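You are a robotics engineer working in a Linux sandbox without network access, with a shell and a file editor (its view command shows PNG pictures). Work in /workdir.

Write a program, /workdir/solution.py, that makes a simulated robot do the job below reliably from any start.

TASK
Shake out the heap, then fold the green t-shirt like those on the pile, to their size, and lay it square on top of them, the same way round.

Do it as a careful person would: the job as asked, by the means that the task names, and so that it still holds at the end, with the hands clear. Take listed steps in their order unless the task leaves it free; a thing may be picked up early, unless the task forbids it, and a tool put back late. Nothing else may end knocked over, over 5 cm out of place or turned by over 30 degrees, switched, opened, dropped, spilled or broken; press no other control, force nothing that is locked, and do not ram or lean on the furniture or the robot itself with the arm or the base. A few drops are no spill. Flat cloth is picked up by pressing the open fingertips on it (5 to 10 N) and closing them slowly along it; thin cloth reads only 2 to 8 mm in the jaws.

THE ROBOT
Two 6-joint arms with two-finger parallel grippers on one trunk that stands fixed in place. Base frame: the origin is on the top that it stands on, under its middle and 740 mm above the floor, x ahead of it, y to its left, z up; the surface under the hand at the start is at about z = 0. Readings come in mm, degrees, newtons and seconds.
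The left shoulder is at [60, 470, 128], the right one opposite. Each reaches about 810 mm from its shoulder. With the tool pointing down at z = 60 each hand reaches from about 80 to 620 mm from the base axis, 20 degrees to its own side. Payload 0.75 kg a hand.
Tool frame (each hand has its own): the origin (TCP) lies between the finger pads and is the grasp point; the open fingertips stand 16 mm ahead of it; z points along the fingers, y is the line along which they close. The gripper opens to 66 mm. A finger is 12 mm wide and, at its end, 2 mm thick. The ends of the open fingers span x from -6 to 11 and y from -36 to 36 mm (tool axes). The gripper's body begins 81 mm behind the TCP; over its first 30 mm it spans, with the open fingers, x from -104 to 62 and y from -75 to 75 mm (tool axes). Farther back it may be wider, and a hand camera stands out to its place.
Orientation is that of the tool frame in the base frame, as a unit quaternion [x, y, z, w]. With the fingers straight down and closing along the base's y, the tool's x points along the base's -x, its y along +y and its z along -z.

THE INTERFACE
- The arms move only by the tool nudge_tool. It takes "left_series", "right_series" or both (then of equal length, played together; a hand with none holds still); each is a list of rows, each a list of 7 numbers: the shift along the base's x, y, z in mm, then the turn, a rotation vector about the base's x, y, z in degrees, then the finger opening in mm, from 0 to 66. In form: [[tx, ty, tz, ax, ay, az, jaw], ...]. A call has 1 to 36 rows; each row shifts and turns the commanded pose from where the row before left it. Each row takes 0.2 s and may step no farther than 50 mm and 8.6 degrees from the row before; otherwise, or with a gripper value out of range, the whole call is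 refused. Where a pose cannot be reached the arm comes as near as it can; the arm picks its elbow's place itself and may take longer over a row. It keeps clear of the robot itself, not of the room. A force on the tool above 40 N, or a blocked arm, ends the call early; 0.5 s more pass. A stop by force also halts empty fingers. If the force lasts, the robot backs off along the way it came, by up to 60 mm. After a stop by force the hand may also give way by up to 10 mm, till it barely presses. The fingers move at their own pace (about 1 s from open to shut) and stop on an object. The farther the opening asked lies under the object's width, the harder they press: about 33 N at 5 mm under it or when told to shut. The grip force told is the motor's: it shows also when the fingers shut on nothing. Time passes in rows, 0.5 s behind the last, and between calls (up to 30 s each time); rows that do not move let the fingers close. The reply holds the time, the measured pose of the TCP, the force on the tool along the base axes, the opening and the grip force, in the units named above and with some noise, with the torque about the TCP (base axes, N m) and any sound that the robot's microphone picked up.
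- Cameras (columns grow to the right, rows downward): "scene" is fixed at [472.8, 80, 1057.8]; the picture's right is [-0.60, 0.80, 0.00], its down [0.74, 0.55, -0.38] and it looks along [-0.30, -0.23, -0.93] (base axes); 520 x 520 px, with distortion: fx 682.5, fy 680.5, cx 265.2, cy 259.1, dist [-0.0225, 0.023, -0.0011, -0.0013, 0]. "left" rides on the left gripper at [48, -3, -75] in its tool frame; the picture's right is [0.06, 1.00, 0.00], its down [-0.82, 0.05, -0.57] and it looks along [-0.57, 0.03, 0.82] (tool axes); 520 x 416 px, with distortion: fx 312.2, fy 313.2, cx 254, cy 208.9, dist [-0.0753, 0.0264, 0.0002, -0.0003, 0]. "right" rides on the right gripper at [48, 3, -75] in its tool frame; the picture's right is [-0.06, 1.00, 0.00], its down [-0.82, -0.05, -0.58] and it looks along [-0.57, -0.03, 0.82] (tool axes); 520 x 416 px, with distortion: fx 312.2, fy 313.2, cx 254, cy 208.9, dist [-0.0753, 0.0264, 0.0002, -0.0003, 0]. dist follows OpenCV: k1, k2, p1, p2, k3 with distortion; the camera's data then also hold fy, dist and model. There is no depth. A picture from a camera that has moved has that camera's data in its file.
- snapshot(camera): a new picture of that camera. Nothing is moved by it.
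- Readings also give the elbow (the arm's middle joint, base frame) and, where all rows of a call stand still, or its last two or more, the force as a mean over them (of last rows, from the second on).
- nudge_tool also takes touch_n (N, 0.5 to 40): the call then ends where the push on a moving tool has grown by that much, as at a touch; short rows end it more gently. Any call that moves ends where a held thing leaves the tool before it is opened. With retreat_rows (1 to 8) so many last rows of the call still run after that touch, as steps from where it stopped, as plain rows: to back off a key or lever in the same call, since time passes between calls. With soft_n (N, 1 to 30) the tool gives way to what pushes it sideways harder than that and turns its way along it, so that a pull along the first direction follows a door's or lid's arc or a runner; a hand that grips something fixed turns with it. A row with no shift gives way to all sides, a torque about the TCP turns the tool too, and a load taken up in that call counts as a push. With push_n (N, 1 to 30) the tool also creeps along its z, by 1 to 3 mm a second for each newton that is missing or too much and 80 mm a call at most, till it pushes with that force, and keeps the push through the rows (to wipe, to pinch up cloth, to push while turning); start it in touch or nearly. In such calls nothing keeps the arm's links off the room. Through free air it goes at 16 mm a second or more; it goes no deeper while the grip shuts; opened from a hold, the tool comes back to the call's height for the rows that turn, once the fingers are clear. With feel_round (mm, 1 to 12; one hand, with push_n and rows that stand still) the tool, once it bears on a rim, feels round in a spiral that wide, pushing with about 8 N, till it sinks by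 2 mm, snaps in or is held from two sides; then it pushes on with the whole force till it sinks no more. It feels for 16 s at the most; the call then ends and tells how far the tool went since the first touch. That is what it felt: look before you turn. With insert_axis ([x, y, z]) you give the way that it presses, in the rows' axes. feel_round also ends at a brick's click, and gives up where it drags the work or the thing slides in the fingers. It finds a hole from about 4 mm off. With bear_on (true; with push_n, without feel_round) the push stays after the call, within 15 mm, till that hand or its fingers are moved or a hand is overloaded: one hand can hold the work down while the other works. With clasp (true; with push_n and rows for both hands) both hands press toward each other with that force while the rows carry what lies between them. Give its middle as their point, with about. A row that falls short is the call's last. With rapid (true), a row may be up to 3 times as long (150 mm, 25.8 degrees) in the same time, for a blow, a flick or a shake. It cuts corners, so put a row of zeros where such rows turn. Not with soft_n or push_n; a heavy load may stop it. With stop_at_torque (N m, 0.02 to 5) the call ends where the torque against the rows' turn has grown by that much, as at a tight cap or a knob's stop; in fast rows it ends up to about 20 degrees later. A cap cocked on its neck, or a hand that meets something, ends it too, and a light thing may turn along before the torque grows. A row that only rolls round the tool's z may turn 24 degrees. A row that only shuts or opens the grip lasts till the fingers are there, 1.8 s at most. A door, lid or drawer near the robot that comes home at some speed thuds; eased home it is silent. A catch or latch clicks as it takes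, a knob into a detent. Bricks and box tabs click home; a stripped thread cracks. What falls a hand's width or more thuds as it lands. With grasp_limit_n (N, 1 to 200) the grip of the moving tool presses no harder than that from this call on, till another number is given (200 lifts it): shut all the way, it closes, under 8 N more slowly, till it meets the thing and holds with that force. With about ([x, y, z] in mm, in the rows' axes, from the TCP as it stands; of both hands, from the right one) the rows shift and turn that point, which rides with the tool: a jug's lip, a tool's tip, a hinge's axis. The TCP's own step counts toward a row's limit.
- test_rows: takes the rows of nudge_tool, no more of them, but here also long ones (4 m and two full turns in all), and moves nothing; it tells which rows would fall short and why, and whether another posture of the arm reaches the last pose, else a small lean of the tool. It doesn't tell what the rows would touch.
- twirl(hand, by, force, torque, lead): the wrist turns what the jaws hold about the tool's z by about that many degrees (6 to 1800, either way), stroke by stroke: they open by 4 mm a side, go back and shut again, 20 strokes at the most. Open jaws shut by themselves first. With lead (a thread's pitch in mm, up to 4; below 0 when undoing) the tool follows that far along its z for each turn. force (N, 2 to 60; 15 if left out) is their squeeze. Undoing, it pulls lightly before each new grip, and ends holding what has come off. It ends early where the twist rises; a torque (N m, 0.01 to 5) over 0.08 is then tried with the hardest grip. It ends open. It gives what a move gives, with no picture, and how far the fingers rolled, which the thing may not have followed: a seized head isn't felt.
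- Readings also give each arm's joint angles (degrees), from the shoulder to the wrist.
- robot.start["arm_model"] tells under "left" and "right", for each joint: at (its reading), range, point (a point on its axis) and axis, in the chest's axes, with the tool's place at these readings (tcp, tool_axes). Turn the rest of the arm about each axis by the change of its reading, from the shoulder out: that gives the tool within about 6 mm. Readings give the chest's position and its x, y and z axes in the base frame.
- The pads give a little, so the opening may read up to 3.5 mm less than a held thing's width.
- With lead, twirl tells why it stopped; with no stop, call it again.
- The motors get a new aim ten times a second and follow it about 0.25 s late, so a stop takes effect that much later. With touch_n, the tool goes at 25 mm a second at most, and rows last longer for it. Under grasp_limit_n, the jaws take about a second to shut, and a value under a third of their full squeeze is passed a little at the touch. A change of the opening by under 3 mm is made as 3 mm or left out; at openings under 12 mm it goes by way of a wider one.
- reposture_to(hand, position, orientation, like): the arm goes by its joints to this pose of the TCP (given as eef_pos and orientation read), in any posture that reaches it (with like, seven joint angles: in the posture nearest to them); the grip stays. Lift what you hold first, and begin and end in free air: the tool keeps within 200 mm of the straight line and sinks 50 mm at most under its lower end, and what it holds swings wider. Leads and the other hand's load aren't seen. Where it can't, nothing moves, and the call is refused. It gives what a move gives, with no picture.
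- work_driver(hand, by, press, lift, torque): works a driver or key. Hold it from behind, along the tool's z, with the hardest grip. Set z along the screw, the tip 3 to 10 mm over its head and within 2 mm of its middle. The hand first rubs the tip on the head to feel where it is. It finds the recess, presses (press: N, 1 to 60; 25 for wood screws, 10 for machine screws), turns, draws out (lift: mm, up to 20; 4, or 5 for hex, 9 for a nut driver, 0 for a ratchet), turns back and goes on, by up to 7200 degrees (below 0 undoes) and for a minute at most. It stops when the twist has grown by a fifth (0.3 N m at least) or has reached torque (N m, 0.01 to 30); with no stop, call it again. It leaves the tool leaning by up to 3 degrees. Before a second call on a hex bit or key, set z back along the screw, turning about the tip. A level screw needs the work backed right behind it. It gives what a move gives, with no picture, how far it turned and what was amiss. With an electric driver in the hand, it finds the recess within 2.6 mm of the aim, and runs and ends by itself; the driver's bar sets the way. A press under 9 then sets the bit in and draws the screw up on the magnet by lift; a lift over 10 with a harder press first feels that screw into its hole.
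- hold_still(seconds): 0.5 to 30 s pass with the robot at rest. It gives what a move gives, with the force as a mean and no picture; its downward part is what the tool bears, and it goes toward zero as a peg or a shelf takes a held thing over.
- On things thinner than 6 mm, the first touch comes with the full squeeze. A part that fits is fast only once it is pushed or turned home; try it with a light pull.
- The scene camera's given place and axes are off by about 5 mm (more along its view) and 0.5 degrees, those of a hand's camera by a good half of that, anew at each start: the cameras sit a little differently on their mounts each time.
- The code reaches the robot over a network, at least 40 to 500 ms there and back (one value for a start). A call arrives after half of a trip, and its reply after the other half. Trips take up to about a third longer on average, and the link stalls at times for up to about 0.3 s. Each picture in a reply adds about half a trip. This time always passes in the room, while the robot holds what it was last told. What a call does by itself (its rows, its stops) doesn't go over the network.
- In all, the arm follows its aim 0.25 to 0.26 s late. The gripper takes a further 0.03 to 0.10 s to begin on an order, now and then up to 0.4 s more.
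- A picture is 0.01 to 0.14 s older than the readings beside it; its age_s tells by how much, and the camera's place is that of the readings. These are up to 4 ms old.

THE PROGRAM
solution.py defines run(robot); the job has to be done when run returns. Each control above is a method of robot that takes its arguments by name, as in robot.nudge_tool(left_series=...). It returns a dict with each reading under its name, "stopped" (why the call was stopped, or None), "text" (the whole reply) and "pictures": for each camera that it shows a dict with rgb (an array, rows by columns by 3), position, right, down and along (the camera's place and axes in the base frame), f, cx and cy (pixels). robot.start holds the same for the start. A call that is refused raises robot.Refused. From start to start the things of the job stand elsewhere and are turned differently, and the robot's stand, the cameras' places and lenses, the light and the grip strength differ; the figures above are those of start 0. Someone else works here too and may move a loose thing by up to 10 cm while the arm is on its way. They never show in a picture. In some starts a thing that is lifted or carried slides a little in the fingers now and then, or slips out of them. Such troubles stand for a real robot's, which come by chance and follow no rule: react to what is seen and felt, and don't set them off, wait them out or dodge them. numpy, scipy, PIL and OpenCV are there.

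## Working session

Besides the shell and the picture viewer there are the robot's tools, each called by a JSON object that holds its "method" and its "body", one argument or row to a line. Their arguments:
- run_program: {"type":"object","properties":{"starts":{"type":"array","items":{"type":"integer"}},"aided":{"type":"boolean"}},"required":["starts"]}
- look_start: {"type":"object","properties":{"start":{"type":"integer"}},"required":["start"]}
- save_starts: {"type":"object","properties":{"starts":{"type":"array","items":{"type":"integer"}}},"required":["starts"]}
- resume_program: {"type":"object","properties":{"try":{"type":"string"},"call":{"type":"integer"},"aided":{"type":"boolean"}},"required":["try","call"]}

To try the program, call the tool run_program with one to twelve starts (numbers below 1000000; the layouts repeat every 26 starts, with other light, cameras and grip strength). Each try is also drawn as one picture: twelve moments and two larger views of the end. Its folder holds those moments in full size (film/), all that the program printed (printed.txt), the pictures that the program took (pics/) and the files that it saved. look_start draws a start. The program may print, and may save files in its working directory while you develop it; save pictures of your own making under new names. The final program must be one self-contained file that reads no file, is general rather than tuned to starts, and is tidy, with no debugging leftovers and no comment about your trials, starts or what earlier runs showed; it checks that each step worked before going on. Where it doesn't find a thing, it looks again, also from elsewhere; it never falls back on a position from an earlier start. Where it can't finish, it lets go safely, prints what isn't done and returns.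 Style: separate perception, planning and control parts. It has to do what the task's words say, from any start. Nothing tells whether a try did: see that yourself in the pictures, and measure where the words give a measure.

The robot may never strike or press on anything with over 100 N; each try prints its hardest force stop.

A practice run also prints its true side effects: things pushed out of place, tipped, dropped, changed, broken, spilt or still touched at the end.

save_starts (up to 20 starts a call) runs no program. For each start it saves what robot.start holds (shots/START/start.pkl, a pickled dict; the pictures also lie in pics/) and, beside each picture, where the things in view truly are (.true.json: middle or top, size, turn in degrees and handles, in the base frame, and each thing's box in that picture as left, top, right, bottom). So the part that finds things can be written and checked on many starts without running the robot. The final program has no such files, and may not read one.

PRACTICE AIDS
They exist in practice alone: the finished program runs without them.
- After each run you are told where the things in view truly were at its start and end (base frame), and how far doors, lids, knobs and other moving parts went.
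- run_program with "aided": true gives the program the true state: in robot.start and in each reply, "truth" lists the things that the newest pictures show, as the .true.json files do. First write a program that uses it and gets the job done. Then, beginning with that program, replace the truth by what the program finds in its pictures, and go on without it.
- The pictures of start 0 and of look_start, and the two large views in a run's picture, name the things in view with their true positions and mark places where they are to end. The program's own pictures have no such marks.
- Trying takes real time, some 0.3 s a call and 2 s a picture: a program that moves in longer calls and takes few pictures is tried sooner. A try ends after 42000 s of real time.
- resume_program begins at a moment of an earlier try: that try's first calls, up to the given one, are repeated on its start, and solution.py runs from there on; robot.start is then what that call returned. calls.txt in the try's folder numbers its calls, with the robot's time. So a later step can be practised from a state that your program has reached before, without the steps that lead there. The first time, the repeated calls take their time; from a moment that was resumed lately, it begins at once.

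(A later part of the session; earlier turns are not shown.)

```bash
cd /workdir; cat src/c_plan.py
```

```text
# ----------------------------------------------------------------------------- planning: the arms
# A pose is six numbers: the place of the fingertips, then yaw (the heading of the ridge that the
# fingers pinch up), roll (about that ridge) and tilt (about the line along which they close).

TIP = 16.0  # the fingertips, ahead of the TCP
UPPER_ARM, UPPER_ARM_BEND, FOREARM, HAND_LENGTH, FULL_REACH = 305.9, 11.25, 300.0, 216.0, 795.0
# Balls that enclose a hand: their places in tool axes, from the fingertips, and their radii.
HAND_BALLS = np.array([[0, 22, -21, 12], [0, -22, -21, 12], [0, 28, -61, 20], [0, -28, -61, 20],
                       [0, 55, -113, 24], [0, -55, -113, 24], [0, 0, -130, 46], [0, 0, -176, 42],
                       [0, 0, -216, 46], [-60, 0, -131, 26], [-92, 0, -136, 32], [44, 0, -104, 20]], float)
BALL_RADII = np.r_[HAND_BALLS[:, 3], 48, 45, 42, 40, 40, 40]  # with those along the forearm
ARM_FOOT = (118, 84), (58, 165)  # cylinders under a shoulder: radius and height
ROOM_BACK, ROOM_FRONT, ROOM_SIDE = -190, 555, 548  # the space over the table that the arms keep to
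PILE_MARGIN, HAND_GAP = 16, 14
APPROACH, HOVER = 130, 45  # heights on the way down to a pinch
ATTITUDES = np.stack(np.meshgrid(np.arange(0, 360, 15.0), np.arange(-60, 61, 12.0), np.arange(-66, 67, 11.0),
                                 indexing="ij"), -1)
STEP_PRICES = 1.2, 0.3, 0.8  # of a step in yaw, roll and tilt
FORBIDDEN = 1e4


def euler(order, *angles):
    return Rotation.from_euler(order, np.stack(angles, -1), degrees=True).as_matrix()


def axes_of(poses):
    yaw, roll, tilt = np.reshape(poses, (-1, 6))[:, 3:].T
    return euler("ZXY", yaw, roll, 180 - tilt)


def poses_of(tips, axes):
    yaw, roll, pitch = Rotation.from_matrix(axes).as_euler("ZXY", degrees=True).T
    return np.c_[tips, yaw, roll, wrap(180 - pitch)]


def shifted(poses, shift):
    return poses + np.r_[shift, np.zeros(6 - len(shift))]


def blend(start, goal, share):
    return start + share * np.r_[goal[:3] - start[:3], wrap(goal[3:] - start[3:])]


def gaps(balls, others):
    """The free space between two arms."""
    squares = (balls ** 2).sum(-1)[..., None] + (others ** 2).sum(-1)[..., None, :]
    distance = np.sqrt(abs(squares - 2 * balls @ np.swapaxes(others, -1, -2)))
    return (distance - BALL_RADII[:, None] - BALL_RADII).min((-1, -2))


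def tightness(slack):
    """The cost of having only this much room."""
    return np.where(slack < 0, FORBIDDEN - 100 * slack, 3 * np.exp(-np.maximum(slack, 0) / 8))


class Arm:
    """The joints and the bulk of one arm, with its elbow up."""

    def __init__(self, shoulder):
        self.shoulder = np.asarray(shoulder, float)

    def solve(self, poses):
        """The joint angles for poses, balls that enclose the arm, and how far the joints are from their ends."""
        tips, axes = np.reshape(poses, (-1, 6))[:, :3], axes_of(poses)
        wrist = tips - HAND_LENGTH * axes[:, :, 2] - self.shoulder
        out, reach, swing = norm(wrist[:, :2]), norm(wrist), heading(wrist.T)

        def corner(link, other):
            return np.degrees(np.arccos(np.clip((link ** 2 + reach ** 2 - other ** 2) / (2 * link * reach), -1, 1)))

        slope = heading((wrist[:, 2], out))
        upper, lower = slope - corner(UPPER_ARM, FOREARM), slope + corner(FOREARM, UPPER_ARM)
        hand = np.swapaxes(euler("ZY", swing, lower), 1, 2) @ axes
        lift, elbow_angle = upper - UPPER_ARM_BEND, lower - upper + UPPER_ARM_BEND
        twist, spin = heading(hand[:, :, 2].T), heading((-hand[:, 2, 0], hand[:, 2, 1]))
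        bend = np.degrees(np.arccos(np.clip(hand[:, 2, 2], -1, 1)))
        elbow = UPPER_ARM * euler("ZY", swing, upper)[:, :, 2]
        share = np.linspace(0, 0.85, 6)[:, None]
        balls = np.concatenate([tips[:, None] + HAND_BALLS[:, :3] @ np.swapaxes(axes, 1, 2),
                                self.shoulder + elbow[:, None] * (1 - share) + wrist[:, None] * share], 1)
        slack = np.min([596 - reach, (out - 80) / 3, 3 * (68 - lift), 3 * (172 - elbow_angle), 3 * (bend - 22),
                        3 * (122 - bend), 150 - abs(twist), 162 - abs(spin)], axis=0)
        return np.c_[swing, lift, elbow_angle, twist, bend, spin], balls, slack

    def poses(self, joints):
        swing, lift, elbow_angle, twist, bend, spin = np.reshape(joints, (-1, 6)).T
        forearm = euler("ZY", swing, lift + elbow_angle)
        axes = forearm @ euler("ZYZ", twist, bend, spin)
        wrist = UPPER_ARM * euler("ZY", swing, lift + UPPER_ARM_BEND)[:, :, 2] + FOREARM * forearm[:, :, 2]
        return poses_of(self.shoulder + wrist + HAND_LENGTH * axes[:, :, 2], axes)


@dataclass
class Hold:
    """A pinch and the way that the fingertips are to go with it."""

    track: np.ndarray       # from the pinch to where the cloth is let go
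    ridge: float            # the best heading for the pinched ridge
    inward: np.ndarray      # where to try again if the fingers shut on nothing
    jaw: float = 30.0
    turn: object = 0.0      # of the cloth about the vertical, at each point of the track
    lean: object = 0.0      # the level part of the direction that the fingers should point in
    splay: object = 0.0     # how far the ridge's far end is tipped up, at each point of the track
    stiffness: float = 1.0  # how much it harms to twist the cloth against the fingers
    sways: tuple = ()       # (index, shift): the hand must be able to move so from that point of the track
    price: float = 0.0      # what speaks against this hold
    thinnest: float = 0.0   # a narrower grip has missed some of the layers
    sweep: object = 0.0     # how the opened fingers go on, to brush the released edge down
    peek: object = 0.0      # how far beside the pinch the hand hovers, to see an edge of the cloth


@dataclass
class Way:
    """How one hand goes along a hold."""

    cost: float
    pinch: int              # the attitude that it pinches in
    poses: np.ndarray
    balls: np.ndarray       # that enclose the arm in each pose


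def cheapest_attitudes(costs):
    """The cheapest way through the grid of attitudes, one step at most from each stage to the next.

    Returns what the way from each first attitude costs, and the best of these ways.
    """
    totals, shape = [costs[-1]], ATTITUDES.shape[:3]
    for cost in costs[-2::-1]:
        total = totals[-1].reshape(shape)
        for axis, price in enumerate(STEP_PRICES):
            index = np.arange(shape[axis])
            before, after = (total.take(index + k, axis, mode="clip" if axis else "wrap") for k in (-1, 1))
            total = np.minimum(total, np.minimum(before, after) + price)
        totals.append(total.ravel() + cost)
    steps = np.array(list(itertools.product((-1, 0, 1), repeat=3)))
    way = [np.argmin(totals[-1])]
    for total in totals[-2::-1]:
        near = np.ravel_multi_index((np.unravel_index(way[-1], shape) + steps).T, shape, mode=("wrap", "clip", "clip"))
        way.append(near[np.argmin(total[near] + abs(steps) @ STEP_PRICES)])
    return totals[-1], way


class Options:
    """All attitudes that one hand could have along a hold, and what they cost.

    The stages are the approach, the hover, the points of the track, the sweep and the retreat.
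    """

    def __init__(self, planner, hand, hold):
        count = len(hold.track)
        home = planner.arms[hand].shoulder[:2]
        first, last = hold.track[0], hold.track[-1] + hold.sweep
        points = np.vstack([first + at(25 * unit(home - first[:2]), APPROACH), first + hold.peek + (0, 0, HOVER),
                            hold.track, last, last + at(15 * unit(home - last[:2]), 70)])
        stage = np.r_[0, 0, np.arange(count), count - 1, count - 1]
        self.poses = np.concatenate(np.broadcast_arrays(points[:, None], ATTITUDES.reshape(-1, 3)), -1)
        yaw, roll, tilt = ATTITUDES.reshape(-1, 3).T
        self.poses[..., 3] += hold.ridge + np.broadcast_to(hold.turn, count)[stage, None]
        self.poses[..., 5] += np.cos(np.radians(yaw)) * np.broadcast_to(hold.splay, count)[stage, None]
        size = self.poses.shape[:2]
        slack, balls = planner.slack(hand, self.poses)
        self.balls = balls.reshape(*size, -1, 3)
        self.spin = planner.arms[hand].solve(self.poses)[0][:, 5].reshape(size)
        pointing = axes_of(self.poses)[:, :2, 2].reshape(*size, 2)
        lean = np.broadcast_to(hold.lean, (count, 2))[stage, None]
        self.costs = tightness(slack).reshape(size) + 30 / count * norm(pointing - lean) ** 2
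        self.costs[2:-2][hold.track[:, 2] == first[2]] += FORBIDDEN * (roll != 0)
        self.costs[2] += (self.costs[1] + FORBIDDEN * (abs(tilt) > 45) + (tilt / 22) ** 2
                          + 14 * (hold.stiffness * np.sin(np.radians(yaw))) ** 2 + hold.price)
        for index, shift in hold.sways:
            self.costs[2 + index] += tightness(planner.slack(hand, shifted(self.poses[2 + index], shift))[0])
        self.firmness = max(hold.stiffness - 1, 0) * stage[:, None] / stage.sum()

    def pinches(self):
        """The most promising attitudes at the pinch, and what the ways from them cost at least."""
        totals = cheapest_attitudes(self.costs[2:])[0]
        best = np.argsort(totals)[:80]
        return best, totals[best]

    def choose(self, pinch, other=None):
        """The best way from this attitude at the pinch that keeps clear of the other arm's way."""
        yaw, _, tilt = (ATTITUDES.reshape(-1, 3) - ATTITUDES.reshape(-1, 3)[pinch]).T
        costs = self.costs + self.firmness * ((wrap(yaw) / 15) ** 2 + (tilt / 20) ** 2)
        costs[2] += FORBIDDEN * (np.arange(len(yaw)) != pinch)
        for cost, balls, other_balls in zip(costs, self.balls, other.balls if other else ()):
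            free = cost < FORBIDDEN
            cost[free] += tightness(gaps(balls[free], other_balls) - HAND_GAP)
        for _ in range(6):
            totals, way = cheapest_attitudes(np.delete(costs, 1, 0))
            chosen = np.arange(len(costs)), np.insert(way, 1, way[1])
            spin = self.spin[chosen]
            wraps = np.flatnonzero(abs(np.diff(spin)) > 180)
            if not len(wraps):
                break
            costs += FORBIDDEN * (abs(self.spin) > abs(spin[wraps[0]:wraps[0] + 2]).min() - 4)
        return Way(totals.min() + FORBIDDEN * len(wraps), pinch, self.poses[chosen], self.balls[chosen])


class Planner:
    """Finds poses and ways that the arms can take without touching each other or the room."""

    def __init__(self, start):
        self.arms = {h: Arm(np.add(start["arm_model"][h]["point"][1], start["chest position"])) for h in HANDS}
        self.pile = None
        self.mounts = {}
        for hand in HANDS:
            axes = Rotation.from_quat(start[hand + "_orientation"]).as_matrix()
            camera = Camera(start["pictures"][hand], True)
            self.mounts[hand] = (camera.position - start[hand + "_eef_pos"]) @ axes - (0, 0, TIP), camera.axes @ axes

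    def slack(self, hand, poses):
        """How much room each pose leaves, and the balls that enclose the arm there."""
        _, balls, slack = self.arms[hand].solve(poses)
        plan, low = balls[..., :2], balls[..., 2] - BALL_RADII
        front = ROOM_FRONT

        def beyond(beside, top):
            return np.hypot(np.maximum(beside, 0), np.maximum(balls[..., 2] - top, 0))

        limits = [ROOM_SIDE - abs(plan[..., 1]), plan[..., 0] - ROOM_BACK, norm(plan) - np.where(low < 70, 56, 42)]
        limits += [beyond(norm(plan - self.arms[hand].shoulder[:2]) - radius, top) for radius, top in ARM_FOOT]
        if self.pile is not None:
            outside = np.maximum(abs(self.pile.local(plan)) - self.pile.size / 2 - PILE_MARGIN, 0)
            limits.append(beyond(norm(outside), PILE_TOP))
            front = max(front, self.pile.corners()[:, 0].max() + 130)
        limits.append(front - plan[..., 0])
        return np.min([slack, low[:, 4:].min(1), (np.min(limits, axis=0) - BALL_RADII).min(1)], axis=0), balls

    def rest(self, hand):
        return np.array([330, 440 * SIDE[hand], 220, -6 * SIDE[hand], 0, 0], float)

    def carry(self, holds):
        """The cost of some holds and each hand's poses for them."""
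        if any(norm(hold.track - self.arms[hand].shoulder).max() > FULL_REACH for hand, hold in holds.items()):
            return np.inf, {}
        options = {hand: Options(self, hand, hold) for hand, hold in holds.items()}

        pinches, costs = zip(*(option.pinches() for option in options.values()))
        crowding = np.zeros(len(pinches[0]))
        if len(holds) == 2:
            one, other = (option.balls[2, choice] for option, choice in zip(options.values(), pinches))
            crowding = 2 * tightness(gaps(one[:, None], other) - HAND_GAP)

        @cache
        def alone(hand, pinch):
            return options[hand].choose(pinch)

        def total(ways):
            return sum(way.cost for way in ways.values())

        def give_way(ways, first, second):
            ways = dict(ways)
            for hand, other in ((first, second), (second, first), (first, second)):
                ways[hand] = options[hand].choose(ways[hand].pinch, ways[other])
            return ways

        pairings = []
        promising = np.argsort(sum(np.ix_(*costs)) + crowding, axis=None)[:100]
        for index in zip(*np.unravel_index(promising, crowding.shape)):
            ways = {hand: alone(hand, choice[i]) for hand, choice, i in zip(holds, pinches, index)}
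            pairings.append((total(ways) + crowding[index], ways))
        pairings.sort(key=lambda pairing: pairing[0])
        found = [pairings[0][1]]
        crowded = len(holds) == 2 and gaps(*(way.balls for way in found[0].values())).min() < 30
        if crowded and total(found[0]) < FORBIDDEN:
            found = []
            for (least, ways), order in itertools.product(pairings[:4], (HANDS, HANDS[::-1])):
                if all(total(other) > least + 10 for other in found):
                    found.append(give_way(ways, *order))
        best = min(found, key=total)
        return total(best), {hand: way.poses for hand, way in best.items()}

    def swings(self, hand, start, goal):
        """Some free ways, by the joints, from one pose to another: their detour, poses and balls."""
        arm, share = self.arms[hand], np.linspace(0, 1, 31)[:, None]
        first, last = arm.solve([start, goal])[0]
        floor = np.minimum(np.minimum(start[2] + 250 * share, goal[2] + 250 * (1 - share)) - 6, APPROACH - 6).T
        need = min(0, *self.slack(hand, [start, goal])[0]) - 2
        found = []
        for scales in (np.linspace(0, 1, 60), np.linspace(0.5, 2.5, 600)):
            detours = np.random.default_rng(0).normal(0, np.outer(scales, (12, 10, 14, 14, 18, 14)))
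            poses = arm.poses(first + (last - first) * share + np.sin(np.pi * share) * detours[:, None])
            slack, balls = self.slack(hand, poses)
            poses, slack, balls = (a.reshape(len(scales), len(share), *a.shape[1:]) for a in (poses, slack, balls))
            free = (slack.min(1) > need) & (poses[..., 2] > floor).all(1)
            found += [(norm(detours[i]), poses[i], balls[i]) for i in np.flatnonzero(free)]
            if found:
                break
        found.sort(key=lambda way: way[0])
        return found[:3] + found[3::max(1, len(found) // 7)]

    def route(self, starts, goals):
        """Poses that bring the empty hands to their goals together, or None."""
        ways = [self.swings(h, starts[h], goals[h]) if h in goals else [(0, None, self.slack(h, starts[h])[1])]
                for h in HANDS]
        best, lowest = None, FORBIDDEN
        for left, right in itertools.product(*ways):
            gap = gaps(left[2], right[2])
            cost = 0.05 * (left[0] + right[0]) + tightness(gap.min() - min(10, gap[0] - 2, gap[-1] - 2))
            if cost < lowest:
                best, lowest = {h: way[1] for h, way in zip(HANDS, (left, right)) if h in goals}, cost
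        return best

    def routes(self, starts, goals):
        """Routes that bring the hands to their goals: together if they can, else one after the other."""
        if not goals:
            return []
        if together := self.route(starts, goals):
            return [together]
        for first, second in itertools.permutations(goals, 2):
            between = starts | {first: goals[first]}
            in_turn = [self.route(starts, {first: goals[first]}), self.route(between, {second: goals[second]})]
            if all(in_turn):
                return in_turn
        raise Setback("there is no free way for the hands")

    def hover(self, hand, point):
        """The cost and the pose from which the hand's camera sees this point from close above, past the fingertips."""
        attitudes = ATTITUDES.reshape(-1, 3)
        axes = axes_of(np.c_[0 * attitudes, attitudes])
        poses = np.c_[point + (0, 0, 20) - 35 * axes[:, :, 2], attitudes]
        sight = poses[:, :3] + axes @ self.mounts[hand][0] - point
        slant = norm(sight[:, :2]) / np.maximum(sight[:, 2], 1)
        spin = self.arms[hand].solve(poses)[0][:, 5]
        cost = (tightness(self.slack(hand, poses)[0]) + norm(poses[:, 4:]) / 10 + abs(spin) / 60
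                + 5 * slant + FORBIDDEN * (slant > 0.9))
        return cost.min(), poses[np.argmin(cost)]

    def viewpoint(self, hand, points):
        """The cost and the pose from which the hand's camera sees most of these points from above."""
        place, camera_axes = self.mounts[hand]
        attitudes = ATTITUDES.reshape(-1, 3)
        axes = axes_of(np.c_[0 * attitudes, attitudes])
        middle = points.mean(0)
        homeward = Frame(middle[:2], heading(self.arms[hand].shoulder - middle))
        found = []
        for height, aside in itertools.product((280, 340, 400), ((0, 0), (80, 0), (-80, 0), (0, 80), (0, -80))):
            eye = at(homeward.world(aside), middle[2] + height)
            poses = np.c_[eye - axes @ place, attitudes]
            local = (points - eye) @ axes @ camera_axes.T
            u, v = np.moveaxis(local[..., :2] / np.maximum(local[..., 2:], 1), -1, 0)
            lost = behind_fingers(1.15 * u, v + 0.05) | (abs(u) > 0.74) | (abs(v) > 0.6)
            cost = tightness(self.slack(hand, poses)[0]) + 80 * lost.mean(1) + norm(aside) / 20 + height / 200
            found.append((cost.min(), poses[np.argmin(cost)]))
        return min(found, key=lambda view: view[0])
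```

```bash
cd /workdir; cat tools/pk.py tools/fit2.py tools/tri2.py; cat src/dev.py
```

```text
"""pk.py runs: every packet: strip, pinches, how it lies"""
import sys,glob,re,ast,numpy as np
ev=ast.literal_eval
def packets(run):
    for d in sorted(glob.glob(f'/workdir/runs/{run}_start*/log.txt')):
        s=int(d.split('start')[1].split('/')[0]); t=open(d).read()
        for k,m in enumerate(re.finditer(r'seen over (\[.*?\]) (\[.*?\]) fill \S+ star (\[.*?\])\n\s*FIT \[.*?\] (\d+) (\w+) (\w+)',t)):
            pre=t[:m.start()]; W=[ev(w) for w in re.findall(r'WIDTHS (.*)',pre[pre.rindex('STEP fold_second'):])]; c=re.findall(r'CROSS \[.*?\] \S+ (\[.*?\]) box (\[.*?\]) star (\[.*?\])',pre)[-1]
            size=ev(re.findall(r'PILE #\d+ \(\[.*?\], \S+ (\[.*?\])',pre[:pre.rindex('STEP fold_first')])[-1]); size2=ev(re.findall(r'PILE #\d+ \(\[.*?\], \S+ (\[.*?\])',pre)[-1])
            a,b,st=map(ev,m.groups()[:3]); tail=pre[pre.rindex('CROSS'):]; sh=re.findall(r' w(\d+\.\d)',re.findall(r'carry #.*',tail)[-1])
            yield dict(s=s,k=k,B=s%26 in(1,7,8,15,19,21),size=size,size2=size2,W1=W[0],W=W[-1],pinch=ev(c[0]),box=ev(c[1]),sl=ev(c[2])[1],over=[a[0],b[0],a[1],b[1]],star=st,poke=int(m[4]),ok=m[6]=='True',w=sh,pre=pre,tail=tail,d=d[:-8],n=pre.count('seen over')+1)
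if __name__=='__main__':
    P=[p for r in sys.argv[1:] for p in packets(r)]
    for p in sorted(P,key=lambda p:p['B']): print(f"{p['s']}/{p['n']}",'AB'[p['B']],p['s']%26,*[str(p[k]).replace(' ','').replace("'",'') for k in('size','size2','W','pinch','sl','w','over','star','poke')],'ok' if p['ok'] else 'NO')
"""fit2.py runs: features of all packets; montage sorted by skew"""
import sys,re,ast,cv2,pickle,numpy as np
from rec import G
from pk import packets
from tri2 import views,top
from geo import sheet
norm=G['norm']; R=[]
for p in [p for r in sys.argv[1:] for p in packets(r)]:
    h0,h1,s0,s1,c,a=views(p); b0=top(h0,38,c); box=G['Box'](b0.outline,a); t=top(h1,65,c)
    m=re.findall(r'PILE close (\[.*?\]) (\S+)',p['pre'])[-1]; P=G['Frame'](ast.literal_eval(m[0]),float(m[1]))
    foot=norm(P.world(box.local(t.outline))-(60,-470 if p['B'] else 470)).min()
    def axis(t):
        Q=G['MAP_POINTS'][t.print]; return G['heading'](t.star-Q.mean(0))
    ob=G['Box'](t.outline,box.angle); L=box.local(t.outline)
    f=dict(id=f"{p['s']}/{p['n']}",lay=p['s']%26,up=G['wrap'](G['heading'](t.upward())-box.angle),ax=G['wrap'](axis(t)-box.angle),ax0=G['wrap'](axis(b0)-box.angle),bx=ob.angle-box.angle,L=ob.size[0]-box.size[0],W=ob.size[1]-box.size[1],fill=100*G['area'](t.mask)/ob.size.prod(),foot=foot,ok=bool(G['Fit'](t,box).neat))
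    R.append((f,p['d']+f"/top_{p['n']}.png",t,box,b0))
R.sort(key=lambda r:abs(r[0]['ax']-r[0]['ax0'])); ims=[]
for f,im,*_ in R:
    print(*[f'{k} {v:.0f}' if isinstance(v,float) else v for k,v in f.items()])
    im=cv2.resize(cv2.imread(im),None,fx=.7,fy=.7,interpolation=cv2.INTER_AREA); cv2.putText(im,f['id']+(' ok' if f['ok'] else ' NO'),(3,14),0,.5,(0,0,255),1); ims.append(im)
cv2.imwrite('/workdir/view/b.png',sheet(ims,9))
"""tri2.py runs: overhang of each packet's side by hand and scene camera"""
import sys,glob,re,ast,json,cv2,numpy as np
from rec import G
from pk import packets
def cam(f):
    j=json.load(open(f[:-4]+'.json')); j['rgb']=cv2.imread(f)[...,::-1].copy(); return G['Camera'](j,'scene' not in f)
def pics(d): return list(zip([int(l.split()[0]) for l in open(d+'/calls.txt') if 'snapshot' in l],[f for i,f in sorted((int(f.split('/')[-1].split('_')[0]),f) for f in glob.glob(d+'/pics/*.png')) if i]))
def top(c,z,near):
    v=G['TopView'](c,z); return min((G['Cloth'](v,g) for g in G['regions'](v.green,12000)),key=lambda t:G['norm'](t.centre-near),default=None)
def views(p):
    P=pics(p['d']); n=int(re.findall(r'TOP #(\d+)',p['pre'])[-1]); m=re.findall(r'PILE #(\d+) \((\[.*?\]), (\S+),',p['pre'])[-1]; k=int(m[0])
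    H=[f for i,f in P if i==n][0]; b=cam(H); bare=min([cam(f) for i,f in P if k-8<=i<=k and f[-8:]==H[-8:]],key=lambda c:G['norm'](c.position-b.position))
    S0=[f for i,f in P if i>k and 'scene' in f][0]; S1=[f for i,f in P if i>n and 'scene' in f][0]
    t=open(p['d']+'/log.txt').read()[len(p['pre']):]; pushed='push_pile' in re.split('LOOK|END',t)[0]
    return bare,b,cam(S0),None if pushed else cam(S1),np.array(ast.literal_eval(m[1])),float(m[2])
if __name__=='__main__':
  A=[]
  for p in [p for r in sys.argv[1:] for p in packets(r)]:
    h0,h1,s0,s1,c,a=views(p)
    if s1 is None: continue
    F=G['Frame'](c,a); ext=lambda t:np.r_[F.local(t.outline).max(0),-F.local(t.outline).min(0)][[0,2,1,3]]
    T=[top(s0,40,c),top(s1,40,c),top(s1,65,c)]
    if None in T or max(len(t.hidden) for t in T)>250 or G['norm'](T[0].centre-c)>80: continue
    e=ext(T[0]); s40,s65=ext(T[1])-e,ext(T[2])-e; eh=ext(top(h0,40,c)); h40,h65=ext(top(h1,40,c))-eh,ext(top(h1,65,c))-eh
    o=[]
    for i in range(4):
        dh,ds=h40[i]-h65[i],s40[i]-s65[i]
        if abs(dh-ds)>6: u=(s65[i]-h65[i])/(dh-ds); o.append('%.0f>%.0f@%.0f'%(h65[i],h65[i]+u*dh,65-25*u)); A.append([i,h65[i],h65[i]+u*dh,65-25*u])
        else: o.append('%.0f>?'%h65[i])
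    print(f"{p['s']}/{p['n']}",'AB'[p['B']],*o,'size',np.round([e[0]+e[1],e[2]+e[3]]),p['size2'])
  A=np.array(A)
  for i in range(4): print(i,(A[:,0]==i).sum(),np.median(A[A[:,0]==i],0).round(0))


# ============================ development only
import time as _time, json as _json, traceback as _tb
_log=open('log.txt','w'); _t0=_time.time(); _S={'n':0,'truth':[]}
def log(*a): print(*a,file=_log,flush=True)
def _I(v): return np.round(np.array(v,float)).astype(int).tolist()
class _Robot:
    def __init__(s,r): s.r=r; s.start=r.start; s.Refused=r.Refused; s.keep(r.start)
    def keep(s,l):
        for t in l.get('truth') or []:
            k=t['name']+('top' if t['name'].startswith('folded') and t['centre'][2]>30 else ''); _S[k]=t
        return l
    def nudge_tool(s,**k):
        l=s.keep(s.r.nudge_tool(**k)); _S['n']+=1
        for ln in l['text'].split('\n'):
            if not any(k in ln.split(':')[0] for k in('clock','eef','orient','ft_','grip_w','finger_f','joint angles','joints allow','elbow','chest','mean force','so far')): log('     !',ln[:200])
        return l
    def reposture_to(s,**k):
        log('REPOSTURE',k['hand']); _S['n']+=1; l=s.r.reposture_to(**k); log('   ',l[k['hand']+'_joint angles'],l['stopped']); return l
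    def snapshot(s,**k):
        _S['n']+=1; return s.keep(s.r.snapshot(**k))
def _tee():
    t=_S.get('green t-shirt')
    if t:
        K=np.array(t['corners'])[:,:2]
        log('     tee own',_I(t['own_corners']),'neck',_I(t['neck']),'open',t['lies_open'],'top',t['top_z'],'corners',_I(K),'sides',_I(norm(K-np.roll(K,1,0))))
def _pile():
    t=_S.get('folded green t-shirttop')
    return (_I(t['centre'][:2]),wrap(t['yaw']+90)) if t else None
def _wrap(cls,name,after=None,before=None):
    f=getattr(cls,name) if cls else globals()[name]
    def g(*a,**k):
        if before: before(*a,**k)
        t=_time.process_time()
        try: r=f(*a,**k)
        except (Setback,GiveUp) as e:
            if not getattr(e,'told',0): log('SETBACK in',name,':',e); e.told=1
            raise
        _S['cpu']=_time.process_time()-t
        if after: after(r,*a,**k)
        return r
    if cls: setattr(cls,name,g)
    else: globals()[name]=g
def _show(tag):
    def f(r,s,*a,**k):
        l=s.reading; o='%s #%d t%.1f w%.0f'%(tag,_S['n'],l['clock'],_time.time()-_t0)
        for h in (a[0] if a and isinstance(a[0],dict) else HANDS): o+=' | %s %s c%s F%s w%.1f'%(h[0],_I(s.pose(h)[:3]),_I(np.r_[s.aim[h][:3],wrap(s.aim[h][3:])]),_I(l[h+'_ft_force']),l[h+'_grip_width'])+('/%.0f'%l[h+'_finger_force'] if tag=='  shut' else '')
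        log(o.replace(', ',','))
    return f
for _n in('let_go','carry','shake','settle','press'): _wrap(Hands,_n,_show(_n))
_wrap(Hands,'work_jaws',lambda r,s,j,**k: _show('  shut')(r,s,j) if min(j.values())==0 else None)
_wrap(Hands,'play'); _wrap(Hands,'travel'); _wrap(Job,'take'); _wrap(Eyes,'offset'); _wrap(Eyes,'from_above')
_wrap(None,'register',lambda r,c,tip,v,f,*a,**k: log('  register #%d'%_S['n'],_I(tip),None if r[0] is None else _I(r[0]),'agree %.2f cpu %.1f'%(r[1],_S['cpu'])))
_wrap(None,'local_offset',lambda r,c,v,f,e: log('  offset #%d'%_S['n'],_I(f),_I(r[0]),'exp',_I(e),'agree %.2f'%r[1],_I(_S['green t-shirt']['neck']) if 'green t-shirt' in _S else ''))
_wrap(Planner,'carry',lambda r,s,holds: log('  plan cost %.1f cpu %.1f'%(r[0],_S['cpu']),*[(h[0],_I(np.r_[w[2,:2],wrap(w[2,3:])]),_I(np.r_[w[-2,:2],wrap(w[-2,3:])])) for h,w in r[1].items()]))
_wrap(Options,'__init__',lambda r,s,p,h,hold: [log('    blocked',h,i,_I(s.poses[i,0,:3]),_I((FORBIDDEN-c.min())/100)) for i,c in enumerate(s.costs) if c.min()>=FORBIDDEN])
_wrap(Eyes,'find_shirt',lambda r,s,*a: (log('LOOK #%d'%_S['n'],*(('centre',_I(r.centre),'area',_I(area(r.mask)),'print',_I(area(r.print)),'star',None if r.star is None else _I(r.star),'diag',_I(norm(np.subtract(*r.diagonal())))) if r else ('NONE',))),_tee()))
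_wrap(Eyes,'sight_pile',lambda r,*a: log('PILE #%d'%_S['n'],r and (_I(r.box.origin),round(r.box.angle,1),_I(r.box.size),'star',_I(r.box.local(r.top.star)),len(r.top.hidden)),'true',_pile()))
_wrap(Eyes,'find_pile',lambda r,*a: log('PILE close',_I(r.origin),round(r.angle,1),'true',_pile()))
def _top(r,s):
    b=s.sighting.box; L=b.local(r.outline); _S['k']=_S.get('k',0)+1
    log('TOP #%d'%_S['n'],'pile',_pile()); _tee(); log('     seen','over',_I(L.max(0)-b.size/2),_I(-L.min(0)-b.size/2),'fill %.2f'%(area(r.mask)/Box(r.outline,0).size.prod()),'star',None if r.star is None else _I(b.local(r.star)))
    A,B=np.meshgrid(np.arange(160,-160,-1.),np.arange(150,-150,-1.),indexing='ij'); c=copy.copy(_S['cam']); G=globals(); keep=G['MAP_POINTS']; G['MAP_POINTS']=b.world(np.dstack([A,B]))
    im=c.top_view(r.view.height)[0][...,::-1].copy(); G['MAP_POINTS']=keep
    cv2.polylines(im,[np.round((160,150)-b.local(s.sighting.top.outline))[:,::-1].astype(np.int32)],True,(0,0,255),1); cv2.imwrite('top_%d.png'%_S['k'],im)
_wrap(Eyes,'top_of_pile',_top)
_wrap(Hands,'camera',lambda r,*a:_S.update(cam=r))
_wrap(None,'cross_fold',lambda r,s,p: log('CROSS',_I(r[0].origin),round(r[0].angle,1),_I(r[1]),'box',_I(Box(s.outline,-90).size),'star',_I(r[0].local(s.star))))
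for _n in('drag_by_corner','hang_by_corners','check_pile','hang_by_sleeves','take_off_pile','recover','fold_first_side','fold_second_side','stack','push_pile'):
    _wrap(Job,_n,before=lambda *a,_n=_n,**k: _step(_n))
_LIMIT=10000
def _step(n):
    log('STEP',n); _S['step']=n; _S['watch']=n in('stack','push_pile')
    if n[:4] in('drag','hang','take','fold') and _time.time()-_t0>_LIMIT: raise GiveUp('dev time limit')
_wrap(Job,'folded_so_far',lambda r,*a: log('     WIDTHS',[_I(np.ptp([f.local(r[0].end(f,0,w))[0] for w in(1,-1)])) for f in [Frame(r[0].star+d*r[1].along,r[1].angle+90) for d in(-320,-230,-140,-60,20)]]))
_wrap(Eyes,'star_under',lambda r,s,h,p: log('     star',h,None if r is None else _I(r if not _pile() else Frame(*_pile()).local(r)),_I(s.hands.aim[h][3:])))
_wrap(None,'printed_things',lambda r,c,z: c.on_hand or not _pile() or [log('     star scene',_I(Frame(*_pile()).local(t.star)),_I(Box(t.outline,_pile()[1]).angle-_pile()[1]),len(t.hidden)) for t in r if t.star is not None and norm(t.star-_pile()[0])<80])
_wrap(Job,'trial_pull'); _wrap(Hands,'strain',lambda r,s: log('     strain %.0f'%r))
_wrap(Fit,'__init__',lambda r,s,t,b: log('     FIT',_I(s.shift),_I((np.hstack([s.outline,-s.outline]).max(0)-np.percentile(np.hstack([s.outline,-s.outline]),90,axis=0)).max()),True,s.neat,'print',area(t.print)))
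def _save(r,*a):
    if r:
        import pickle,gzip; _S['look']='look_%03d'%_S['n']; _S['im']=im=r.view.rgb[...,::-1].copy(); im[~r.view.seen]//=2; cv2.imwrite(_S['look']+'.png',im)
        cv2.imwrite(_S['look']+'m.png',(r.view.green*100+r.view.seen*50).astype(np.uint8))
_wrap(Eyes,'find_shirt',_save)
def _mark(s,poses,holds):
    for h,o in holds.items(): cv2.circle(_S['im'],_I((o.track[0,:2]-MAP_CORNER)/CELL),3,(0,0,255) if h=='right' else (255,0,0),-1)
    cv2.imwrite(_S['look']+'g.png',_S['im'])
_wrap(Hands,'pinch',before=_mark)
for _n in [n for n in list(globals()) if n.startswith('plan_') and n!='plan_drag']:
    _wrap(None,_n,before=lambda *a,_n=_n,**k: log(_n.upper(),*[(_I(x.origin),round(x.angle,1),_I(getattr(x,'size',0))) if isinstance(x,Frame) else _I(x) for x in a if not isinstance(x,(Cloth,str,Hang,Hold,dict)) and not (isinstance(x,list) and isinstance(x[0],Hold))]))
def _hanging(r,s,w,*a,**k):
    if not _S.get('watch') or 'green t-shirt' not in _S: return
    s.robot.snapshot(camera='scene'); t=_S.get('green t-shirt')
    a,b=(s.pose(h)[:3] for h in HANDS); f=Frame((a+b)[:2]/2,heading(a-b)-90); L=lambda P:_I(np.c_[f.local(np.array(P)[:,:2]),np.array(P)[:,2:]])
    log('     HANG',L(t['corners']),'own',L(t['own_corners']),'neck',L([t['neck']]))
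_wrap(Hands,'carry',_hanging)
_DROP=None
def _drop(r,s,*a,**k):
    global _DROP
    if _DROP and _S.get('step')==_DROP[0] and min(s.aim[h][2] for h in _DROP[1:])>150:
        hs=_DROP[1:]; _DROP=None; log('DROP',hs); s.work_jaws(dict.fromkeys(hs,25),rows=3); s.work_jaws(dict.fromkeys(hs,0),rows=3)
_wrap(Hands,'carry',_drop)
_REJECT=0
def _rej(r,s,*a):
    global _REJECT
    if _REJECT: _REJECT-=1; s.neat=False; log('DROP forced reject')
_wrap(Fit,'__init__',_rej)
_FORCE=0
_ends=Cloth.ends
def _e(s):
    global _FORCE
    r=_ends(s)
    if _FORCE: _FORCE-=1; return None
    return r
Cloth.ends=_e
def _resume(r):
    st=r.start=dict(r.start); log('RESUME',[k for k in st if 'left' not in k and 'right' not in k],list(st['pictures']))
    st['pictures']={h:r.snapshot(camera=h)['pictures'][h] for h in HANDS}
    st.setdefault('arm_model',{h:{'point':[0,[60,470*SIDE[h],0]]} for h in HANDS})
    job=Job(r); job.lifted=True
    def pile(x,y,a): job.planner.pile=Box(Frame((x,y),a).world([(110,91),(-110,91),(-110,-91),(110,-91)]),a)
    def offsets(l,r): job.eyes.offsets={'left':[np.array(l,float)],'right':[np.array(r,float)]}
    G=globals(); G.update(job=job,pile=pile,offsets=offsets); log(_RESUME)
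    try: exec(_RESUME,G)
    except Exception as e: log(_tb.format_exc()); print('CRASH',repr(e)[:150])
_run=run
def run(robot):
    if _RESUME: return _resume(_Robot(robot))
    if _HASH:
        p=robot.start['pictures']; v=_HASH[int(round(p['left']['f']*10+p['scene']['f']*10))%len(_HASH)]; log('VARIANT',v); exec(v,globals())
    if _KEYS:
        p=robot.start['pictures']; k=p['left']['f']*7+p['scene']['f']+3*p['scene']['position'][0]
        v=_KEYS[min(_KEYS,key=lambda q:abs(q-k))]; log('VARIANT',v); exec(v,globals())
    r=_Robot(robot)
    try: _run(r)
    except Exception as e: log(_tb.format_exc()); print('CRASH',repr(e)[:150])
    r.snapshot(camera='scene'); log('END #%d'%_S['n'],'pile',_pile()); _tee()
```

```bash
cd /workdir; cat src/c_ways.py; cat tools/ed.py
```

```text
# ----------------------------------------------------------------------------- planning: the cloth
# The shirt stays face up. A fold is made by lifting both ends of its line, so that the flap hangs
# down, and by laying the line down again on a slant, so that the flap trails under the rest.
# Each plan is a list of alternatives; an alternative gives a hold for each hand that takes part.

SHAKE_DEPTH = 100
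SPREAD_SPAN, TIP_JAW = 442, 38  # between the pinches on the sleeves; the opening for a pinch at a corner

# The long folds.
LINE_JAW, LINE_INSET = 40, 20   # the opening for a pinch, and how far inside the edge it is set
HEM_DEEPER, TUCK_DEEPER = 8, 4  # how much deeper the hem is taken, for the first and the second side
LINE_LEAN, LINE_SWEEP = 0.4, 18
HEM_SPARE, SHOULDER_SPARE, TUCK_SPARE = -6, -3, 3  # how far outside the finished edge the lines are taken
TUCK_STRETCH = 3
WIDEST_STRIP = 182              # narrower flaps than this leaves fall open when the strip is lifted

# The cross fold.
STACK_JAW, STACK_BITE, LEAST_SPAN = 66, 22, 100  # the opening; how far it takes in a flap; between the pinches
STACK_LEAN, STACK_SWEEP, STACK_STRETCH, STACK_SPLAY, STACK_STIFFNESS = 0.5, 15, 7, 24, 20
ROUNDING, TOP_SPARE = 2, 11  # the cloth that a long fold and the cross fold use up
END_SHORT = 34               # how far inside the pile's edge the fingers let go

BOARD_RIM, BOARD_GYRATION = 18, 92  # how far the pile's board stands out, and its radius of gyration

# Ways of the fingertips, as (distance ahead of where they end, height).
SPREAD_WAY = [(-110, 375), (-195, 325), (-195, 275), (-140, 218), (-70, 182), (10, 167), (95, 164), (80, 128),
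              (50, 82), (22, 44), (0, 14)]
SIDE_WAY = [(-260, 360), (-305, 325), (-280, 262), (-225, 200), (-168, 140), (-113, 88), (-65, 50), (-30, 26), (0, 12)]
HEM_WAY = [(-300, 465), (-345, 430), (-320, 360), (-255, 270), (-180, 180), (-110, 100), (-50, 42), (0, 12)]
TUCK_WAY = [(0, 0), (-12, 35), (-35, 80), (-70, 122), (-120, 158), (-168, 170), (-160, 142), (-120, 108), (-80, 70),
            (-45, 40), (-20, 22), (0, 12)]
PEEL_WAY = [(0, 0), (-5, 45), (-18, 100), (-35, 160), (-50, 220), (-50, 270)]
STACK_WAY = [(-190, 268), (-189, 240), (-186, 215), (-171, 191), (-150, 167), (-118, 132), (-84, 96), (-48, 58),
             (-20, 33), (0, 20)]
DRAG_WAY = [(-1, 500), (-0.9, 430), (-0.7, 320), (-0.48, 200), (-0.26, 90), (-0.11, 35), (0, 15)]  # in lengths


@dataclass
class Hang:
    """How the shirt hangs between the hands, and how they lay it down."""

    span: float
    height: float
    shakes: int
    way: list
    lean: float = 0.0
    sweep: float = 0.0


HEM_HANG = Hang(HEM_WIDTH - 25, 470, 2, HEM_WAY)


def spread_hang(higher):
    return Hang(SPREAD_SPAN, 395, 2, [(x, z + higher * (120 < z < 200)) for x, z in SPREAD_WAY])


def line_hang(length):
    return Hang(length - 2 * LINE_INSET, 395, 1, SIDE_WAY, LINE_LEAN, LINE_SWEEP)


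def either_way(first, second):
    return [dict(zip(HANDS, pair)) for pair in ((first, second), (second, first))]


def trailing(count, last, lean):
    """A lean that grows over the last points of a track."""
    return np.r_[np.zeros(count - last), np.linspace(0, 1, last)][:, None] * lean


def tip_grip(shirt, tip, depth=20):
    """A pinch just inside a corner, with its ridge pointing into the cloth."""
    inward = shirt.inward(tip)
    return Hold(at([tip + depth * inward], 0), heading(inward), inward, TIP_JAW)


def line_grip(end, inward, deeper=0):
    """A pinch through both faces of the shirt, just inside one end of a fold line."""
    return Hold(at([end + (LINE_INSET + deeper) * inward], 0), heading(inward), inward, LINE_JAW + deeper,
                stiffness=2, thinnest=2.3)


def led(grip, shift):
    """The grip with a first move close above the table."""
    return replace(grip, track=np.vstack([grip.track, grip.track + at(shift, 15)]))


def plan_hang(grips, goal, hang):
    """Lifts the shirt by a left and a right grip, spreads it, and lays it down along the goal's axis."""
    starts, lead = np.array([grip.track[-1, :2] for grip in grips]), len(grips[0].track) - 1
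    middle, span = starts.mean(0), norm(starts[0] - starts[1])
    leftward = goal.across * np.sign(goal.across[1])
    swing = wrap(heading(leftward) - heading(starts[0] - starts[1]))
    top = np.array([285, goal.origin[1]])
    shares = np.array([0, 0, 0.08, 0.22, 0.38, 0.54, 0.7, 0.86, 1, 1])
    heights = np.r_[np.linspace(0, hang.height, len(shares) - 1), hang.height]
    loose = 0.88 * hang.span
    spans = np.r_[span + (loose - span) * shares[:-1] ** (1.5 if span < loose else 0.3), hang.span]
    middles = middle + (top - middle) * shares[:, None]
    progress = np.r_[np.zeros(lead), shares, np.ones(len(hang.way))]

    def hold(grip, side, shift):
        outward = side * direction(heading(leftward) - swing * (1 - progress))
        lift = at(middles + outward[lead:-len(hang.way)] * spans[:, None] / 2, heights)
        lay = [at(goal.world((x, 0)) + (shift, 0) + outward[-1] * (hang.span - 12 * (z > 250)) / 2, z)
               for x, z in hang.way]
        turn = swing + wrap(heading(-outward[0]) - heading(grip.inward))
        lean = -0.35 * progress[:, None] * outward + trailing(len(progress), 5, -hang.lean * goal.along)
        return replace(grip, track=np.vstack([grip.track, lift[1:], lay]), turn=turn * progress, lean=lean,
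                       sways=[(lead + len(lift) - 1, (0, 0, -SHAKE_DEPTH))], price=abs(shift) / 3,
                       sweep=at(hang.sweep * goal.along, 3))

    return [{hand: hold(grip, SIDE[hand], shift) for hand, grip in zip(HANDS, grips)} for shift in (0, 25, -25)]


def plan_drag(hand, grip, start, end):
    """Lifts the shirt high by one point and lays it out in a line, so that its farthest corner lies at the start."""
    lay = np.array([at(end + share * (end - start), z) for share, z in DRAG_WAY])
    shares = np.linspace(0, 1, 9)[:-1, None]
    track = np.vstack([grip.track[0] + (lay[0] - grip.track[0]) * shares ** (2, 2, 1), lay])
    return {hand: replace(grip, track=track, stiffness=0.5, sways=[(len(shares), (0, 0, -SHAKE_DEPTH))])}


def plan_tuck(grips, outward):
    """Raises a fold line until its flap hangs free, and lays it back where it was, with the flap under it."""
    distance, height = np.transpose(TUCK_WAY)
    holds = []
    for grip in grips:
        stretch = TUCK_STRETCH * np.minimum(np.arange(len(height)) / 3, 1)[:, None] * grip.inward
        track = at(grip.track[0, :2] + distance[:, None] * outward - stretch, height)
        holds.append(replace(grip, track=track, lean=trailing(len(track), 5, -LINE_LEAN * outward),
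                             sweep=at(LINE_SWEEP * outward, 3)))
    return either_way(*holds)


def slid(pile, distance, turn):
    """The pile's box after it has gone this far to its left, along an arc that turns it."""
    return pile.moved(distance * direction(pile.angle + 90 + turn / 2), turn)


def plan_push(hand, pile, distance, turn):
    """Slides the pile by the edge of its board, with the open fingertips on the table."""
    way = np.sign(distance)
    contact = np.array([np.clip(np.radians(turn) / distance * BOARD_GYRATION ** 2, -60, 60),
                        -way * (pile.size[1] / 2 + BOARD_RIM + 6)])
    shares = np.array([0, 0, 0.33, 0.67, 1])
    boards = [slid(pile, share * distance, share * turn) for share in shares]
    track = at([board.world(contact) for board in boards], 0)
    track[0, :2] -= 30 * way * pile.across
    return [{hand: Hold(track, pile.angle + 90, None, OPEN, turn * shares, 0.33 * way * pile.across,
                       stiffness=60, sweep=at(-25 * way * boards[-1].across, 15))}]


def cross_fold(strip, pile):
    """A frame on the middle of the strip's cross fold, facing the hem, and how far to either side to pinch.

    The pinches take in the inner edges of the flaps, where those hang in balance with their sleeves.
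    """
    box = Box(strip.outline, -90)
    star = box.local(strip.star)
    middle = Frame(box.world((star[0] + COLLAR_AHEAD - pile.size[0] - TOP_SPARE, 0)), box.angle + 90)
    centre = middle.local(MAP_POINTS[strip.print].mean(0))[0] - PRINT_ASIDE
    edges = np.array([middle.local(strip.end(middle, 0, way))[0] for way in (-1, 1)])
    reach = np.clip(2 * abs(edges - centre) + 2 * ROUNDING - BODY_WIDTH / 2 + STACK_BITE, 25, 70)
    pinches = centre + (-1, 1) * (reach + max(0, LEAST_SPAN - reach.sum()) / 2)
    return Frame(middle.world((edges.mean(), 0)), box.angle + 180), edges.mean() - pinches


def plan_stacking(start, pinches, pile):
    """Lifts the strip by its cross fold and lays it on the pile, collar first, with the hem end under it."""
    end = Frame(pile.world((END_SHORT - pile.size[0] / 2, 0)), pile.angle + 180)
    turn = wrap(end.angle - start.angle)
    rise = np.array([at(start.world((x, 0)), z + 3) for x, z in PEEL_WAY])
    lay = np.array([at(end.world((x, 0)), z + PILE_TOP) for x, z in STACK_WAY])
    swing = np.linspace(at(rise[-1], lay[0, 2]), lay[0], 6)[:-1]
    progress = np.r_[np.zeros(len(rise)), np.linspace(0, 1, 6)[:-1], np.ones(len(lay))]
    raised = np.minimum(np.arange(len(progress)) / 3, 1)
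    holds = []
    for aside in pinches:
        outward = np.sign(aside) * direction(start.angle + 90 + turn * progress)
        track = np.vstack([rise, swing, lay]) + at((abs(aside) + STACK_STRETCH * raised[:, None]) * outward, 0)
        lean = trailing(len(track), 5, -STACK_LEAN * end.along) - 0.7 * raised[:, None] * outward
        holds.append(Hold(track, heading(-outward[0]), outward[0], STACK_JAW, turn * progress, lean,
                          STACK_SPLAY * raised, STACK_STIFFNESS, thinnest=4.4, sweep=at(STACK_SWEEP * end.along, 3),
                          peek=at(25 * outward[0], 0)))
    return either_way(*holds)

def sub(f,a,b):
    f='/workdir/src/'+f; s=open(f).read(); assert s.count(a)==1,(f,s.count(a),a[:60]); open(f,'w').write(s.replace(a,b))
def cut(f,a,b,new=''):
    f='/workdir/src/'+f; s=open(f).read(); i=s.index(a); j=s.index(b,i+1) if b else len(s); open(f,'w').write(s[:i]+new+s[j:])
```

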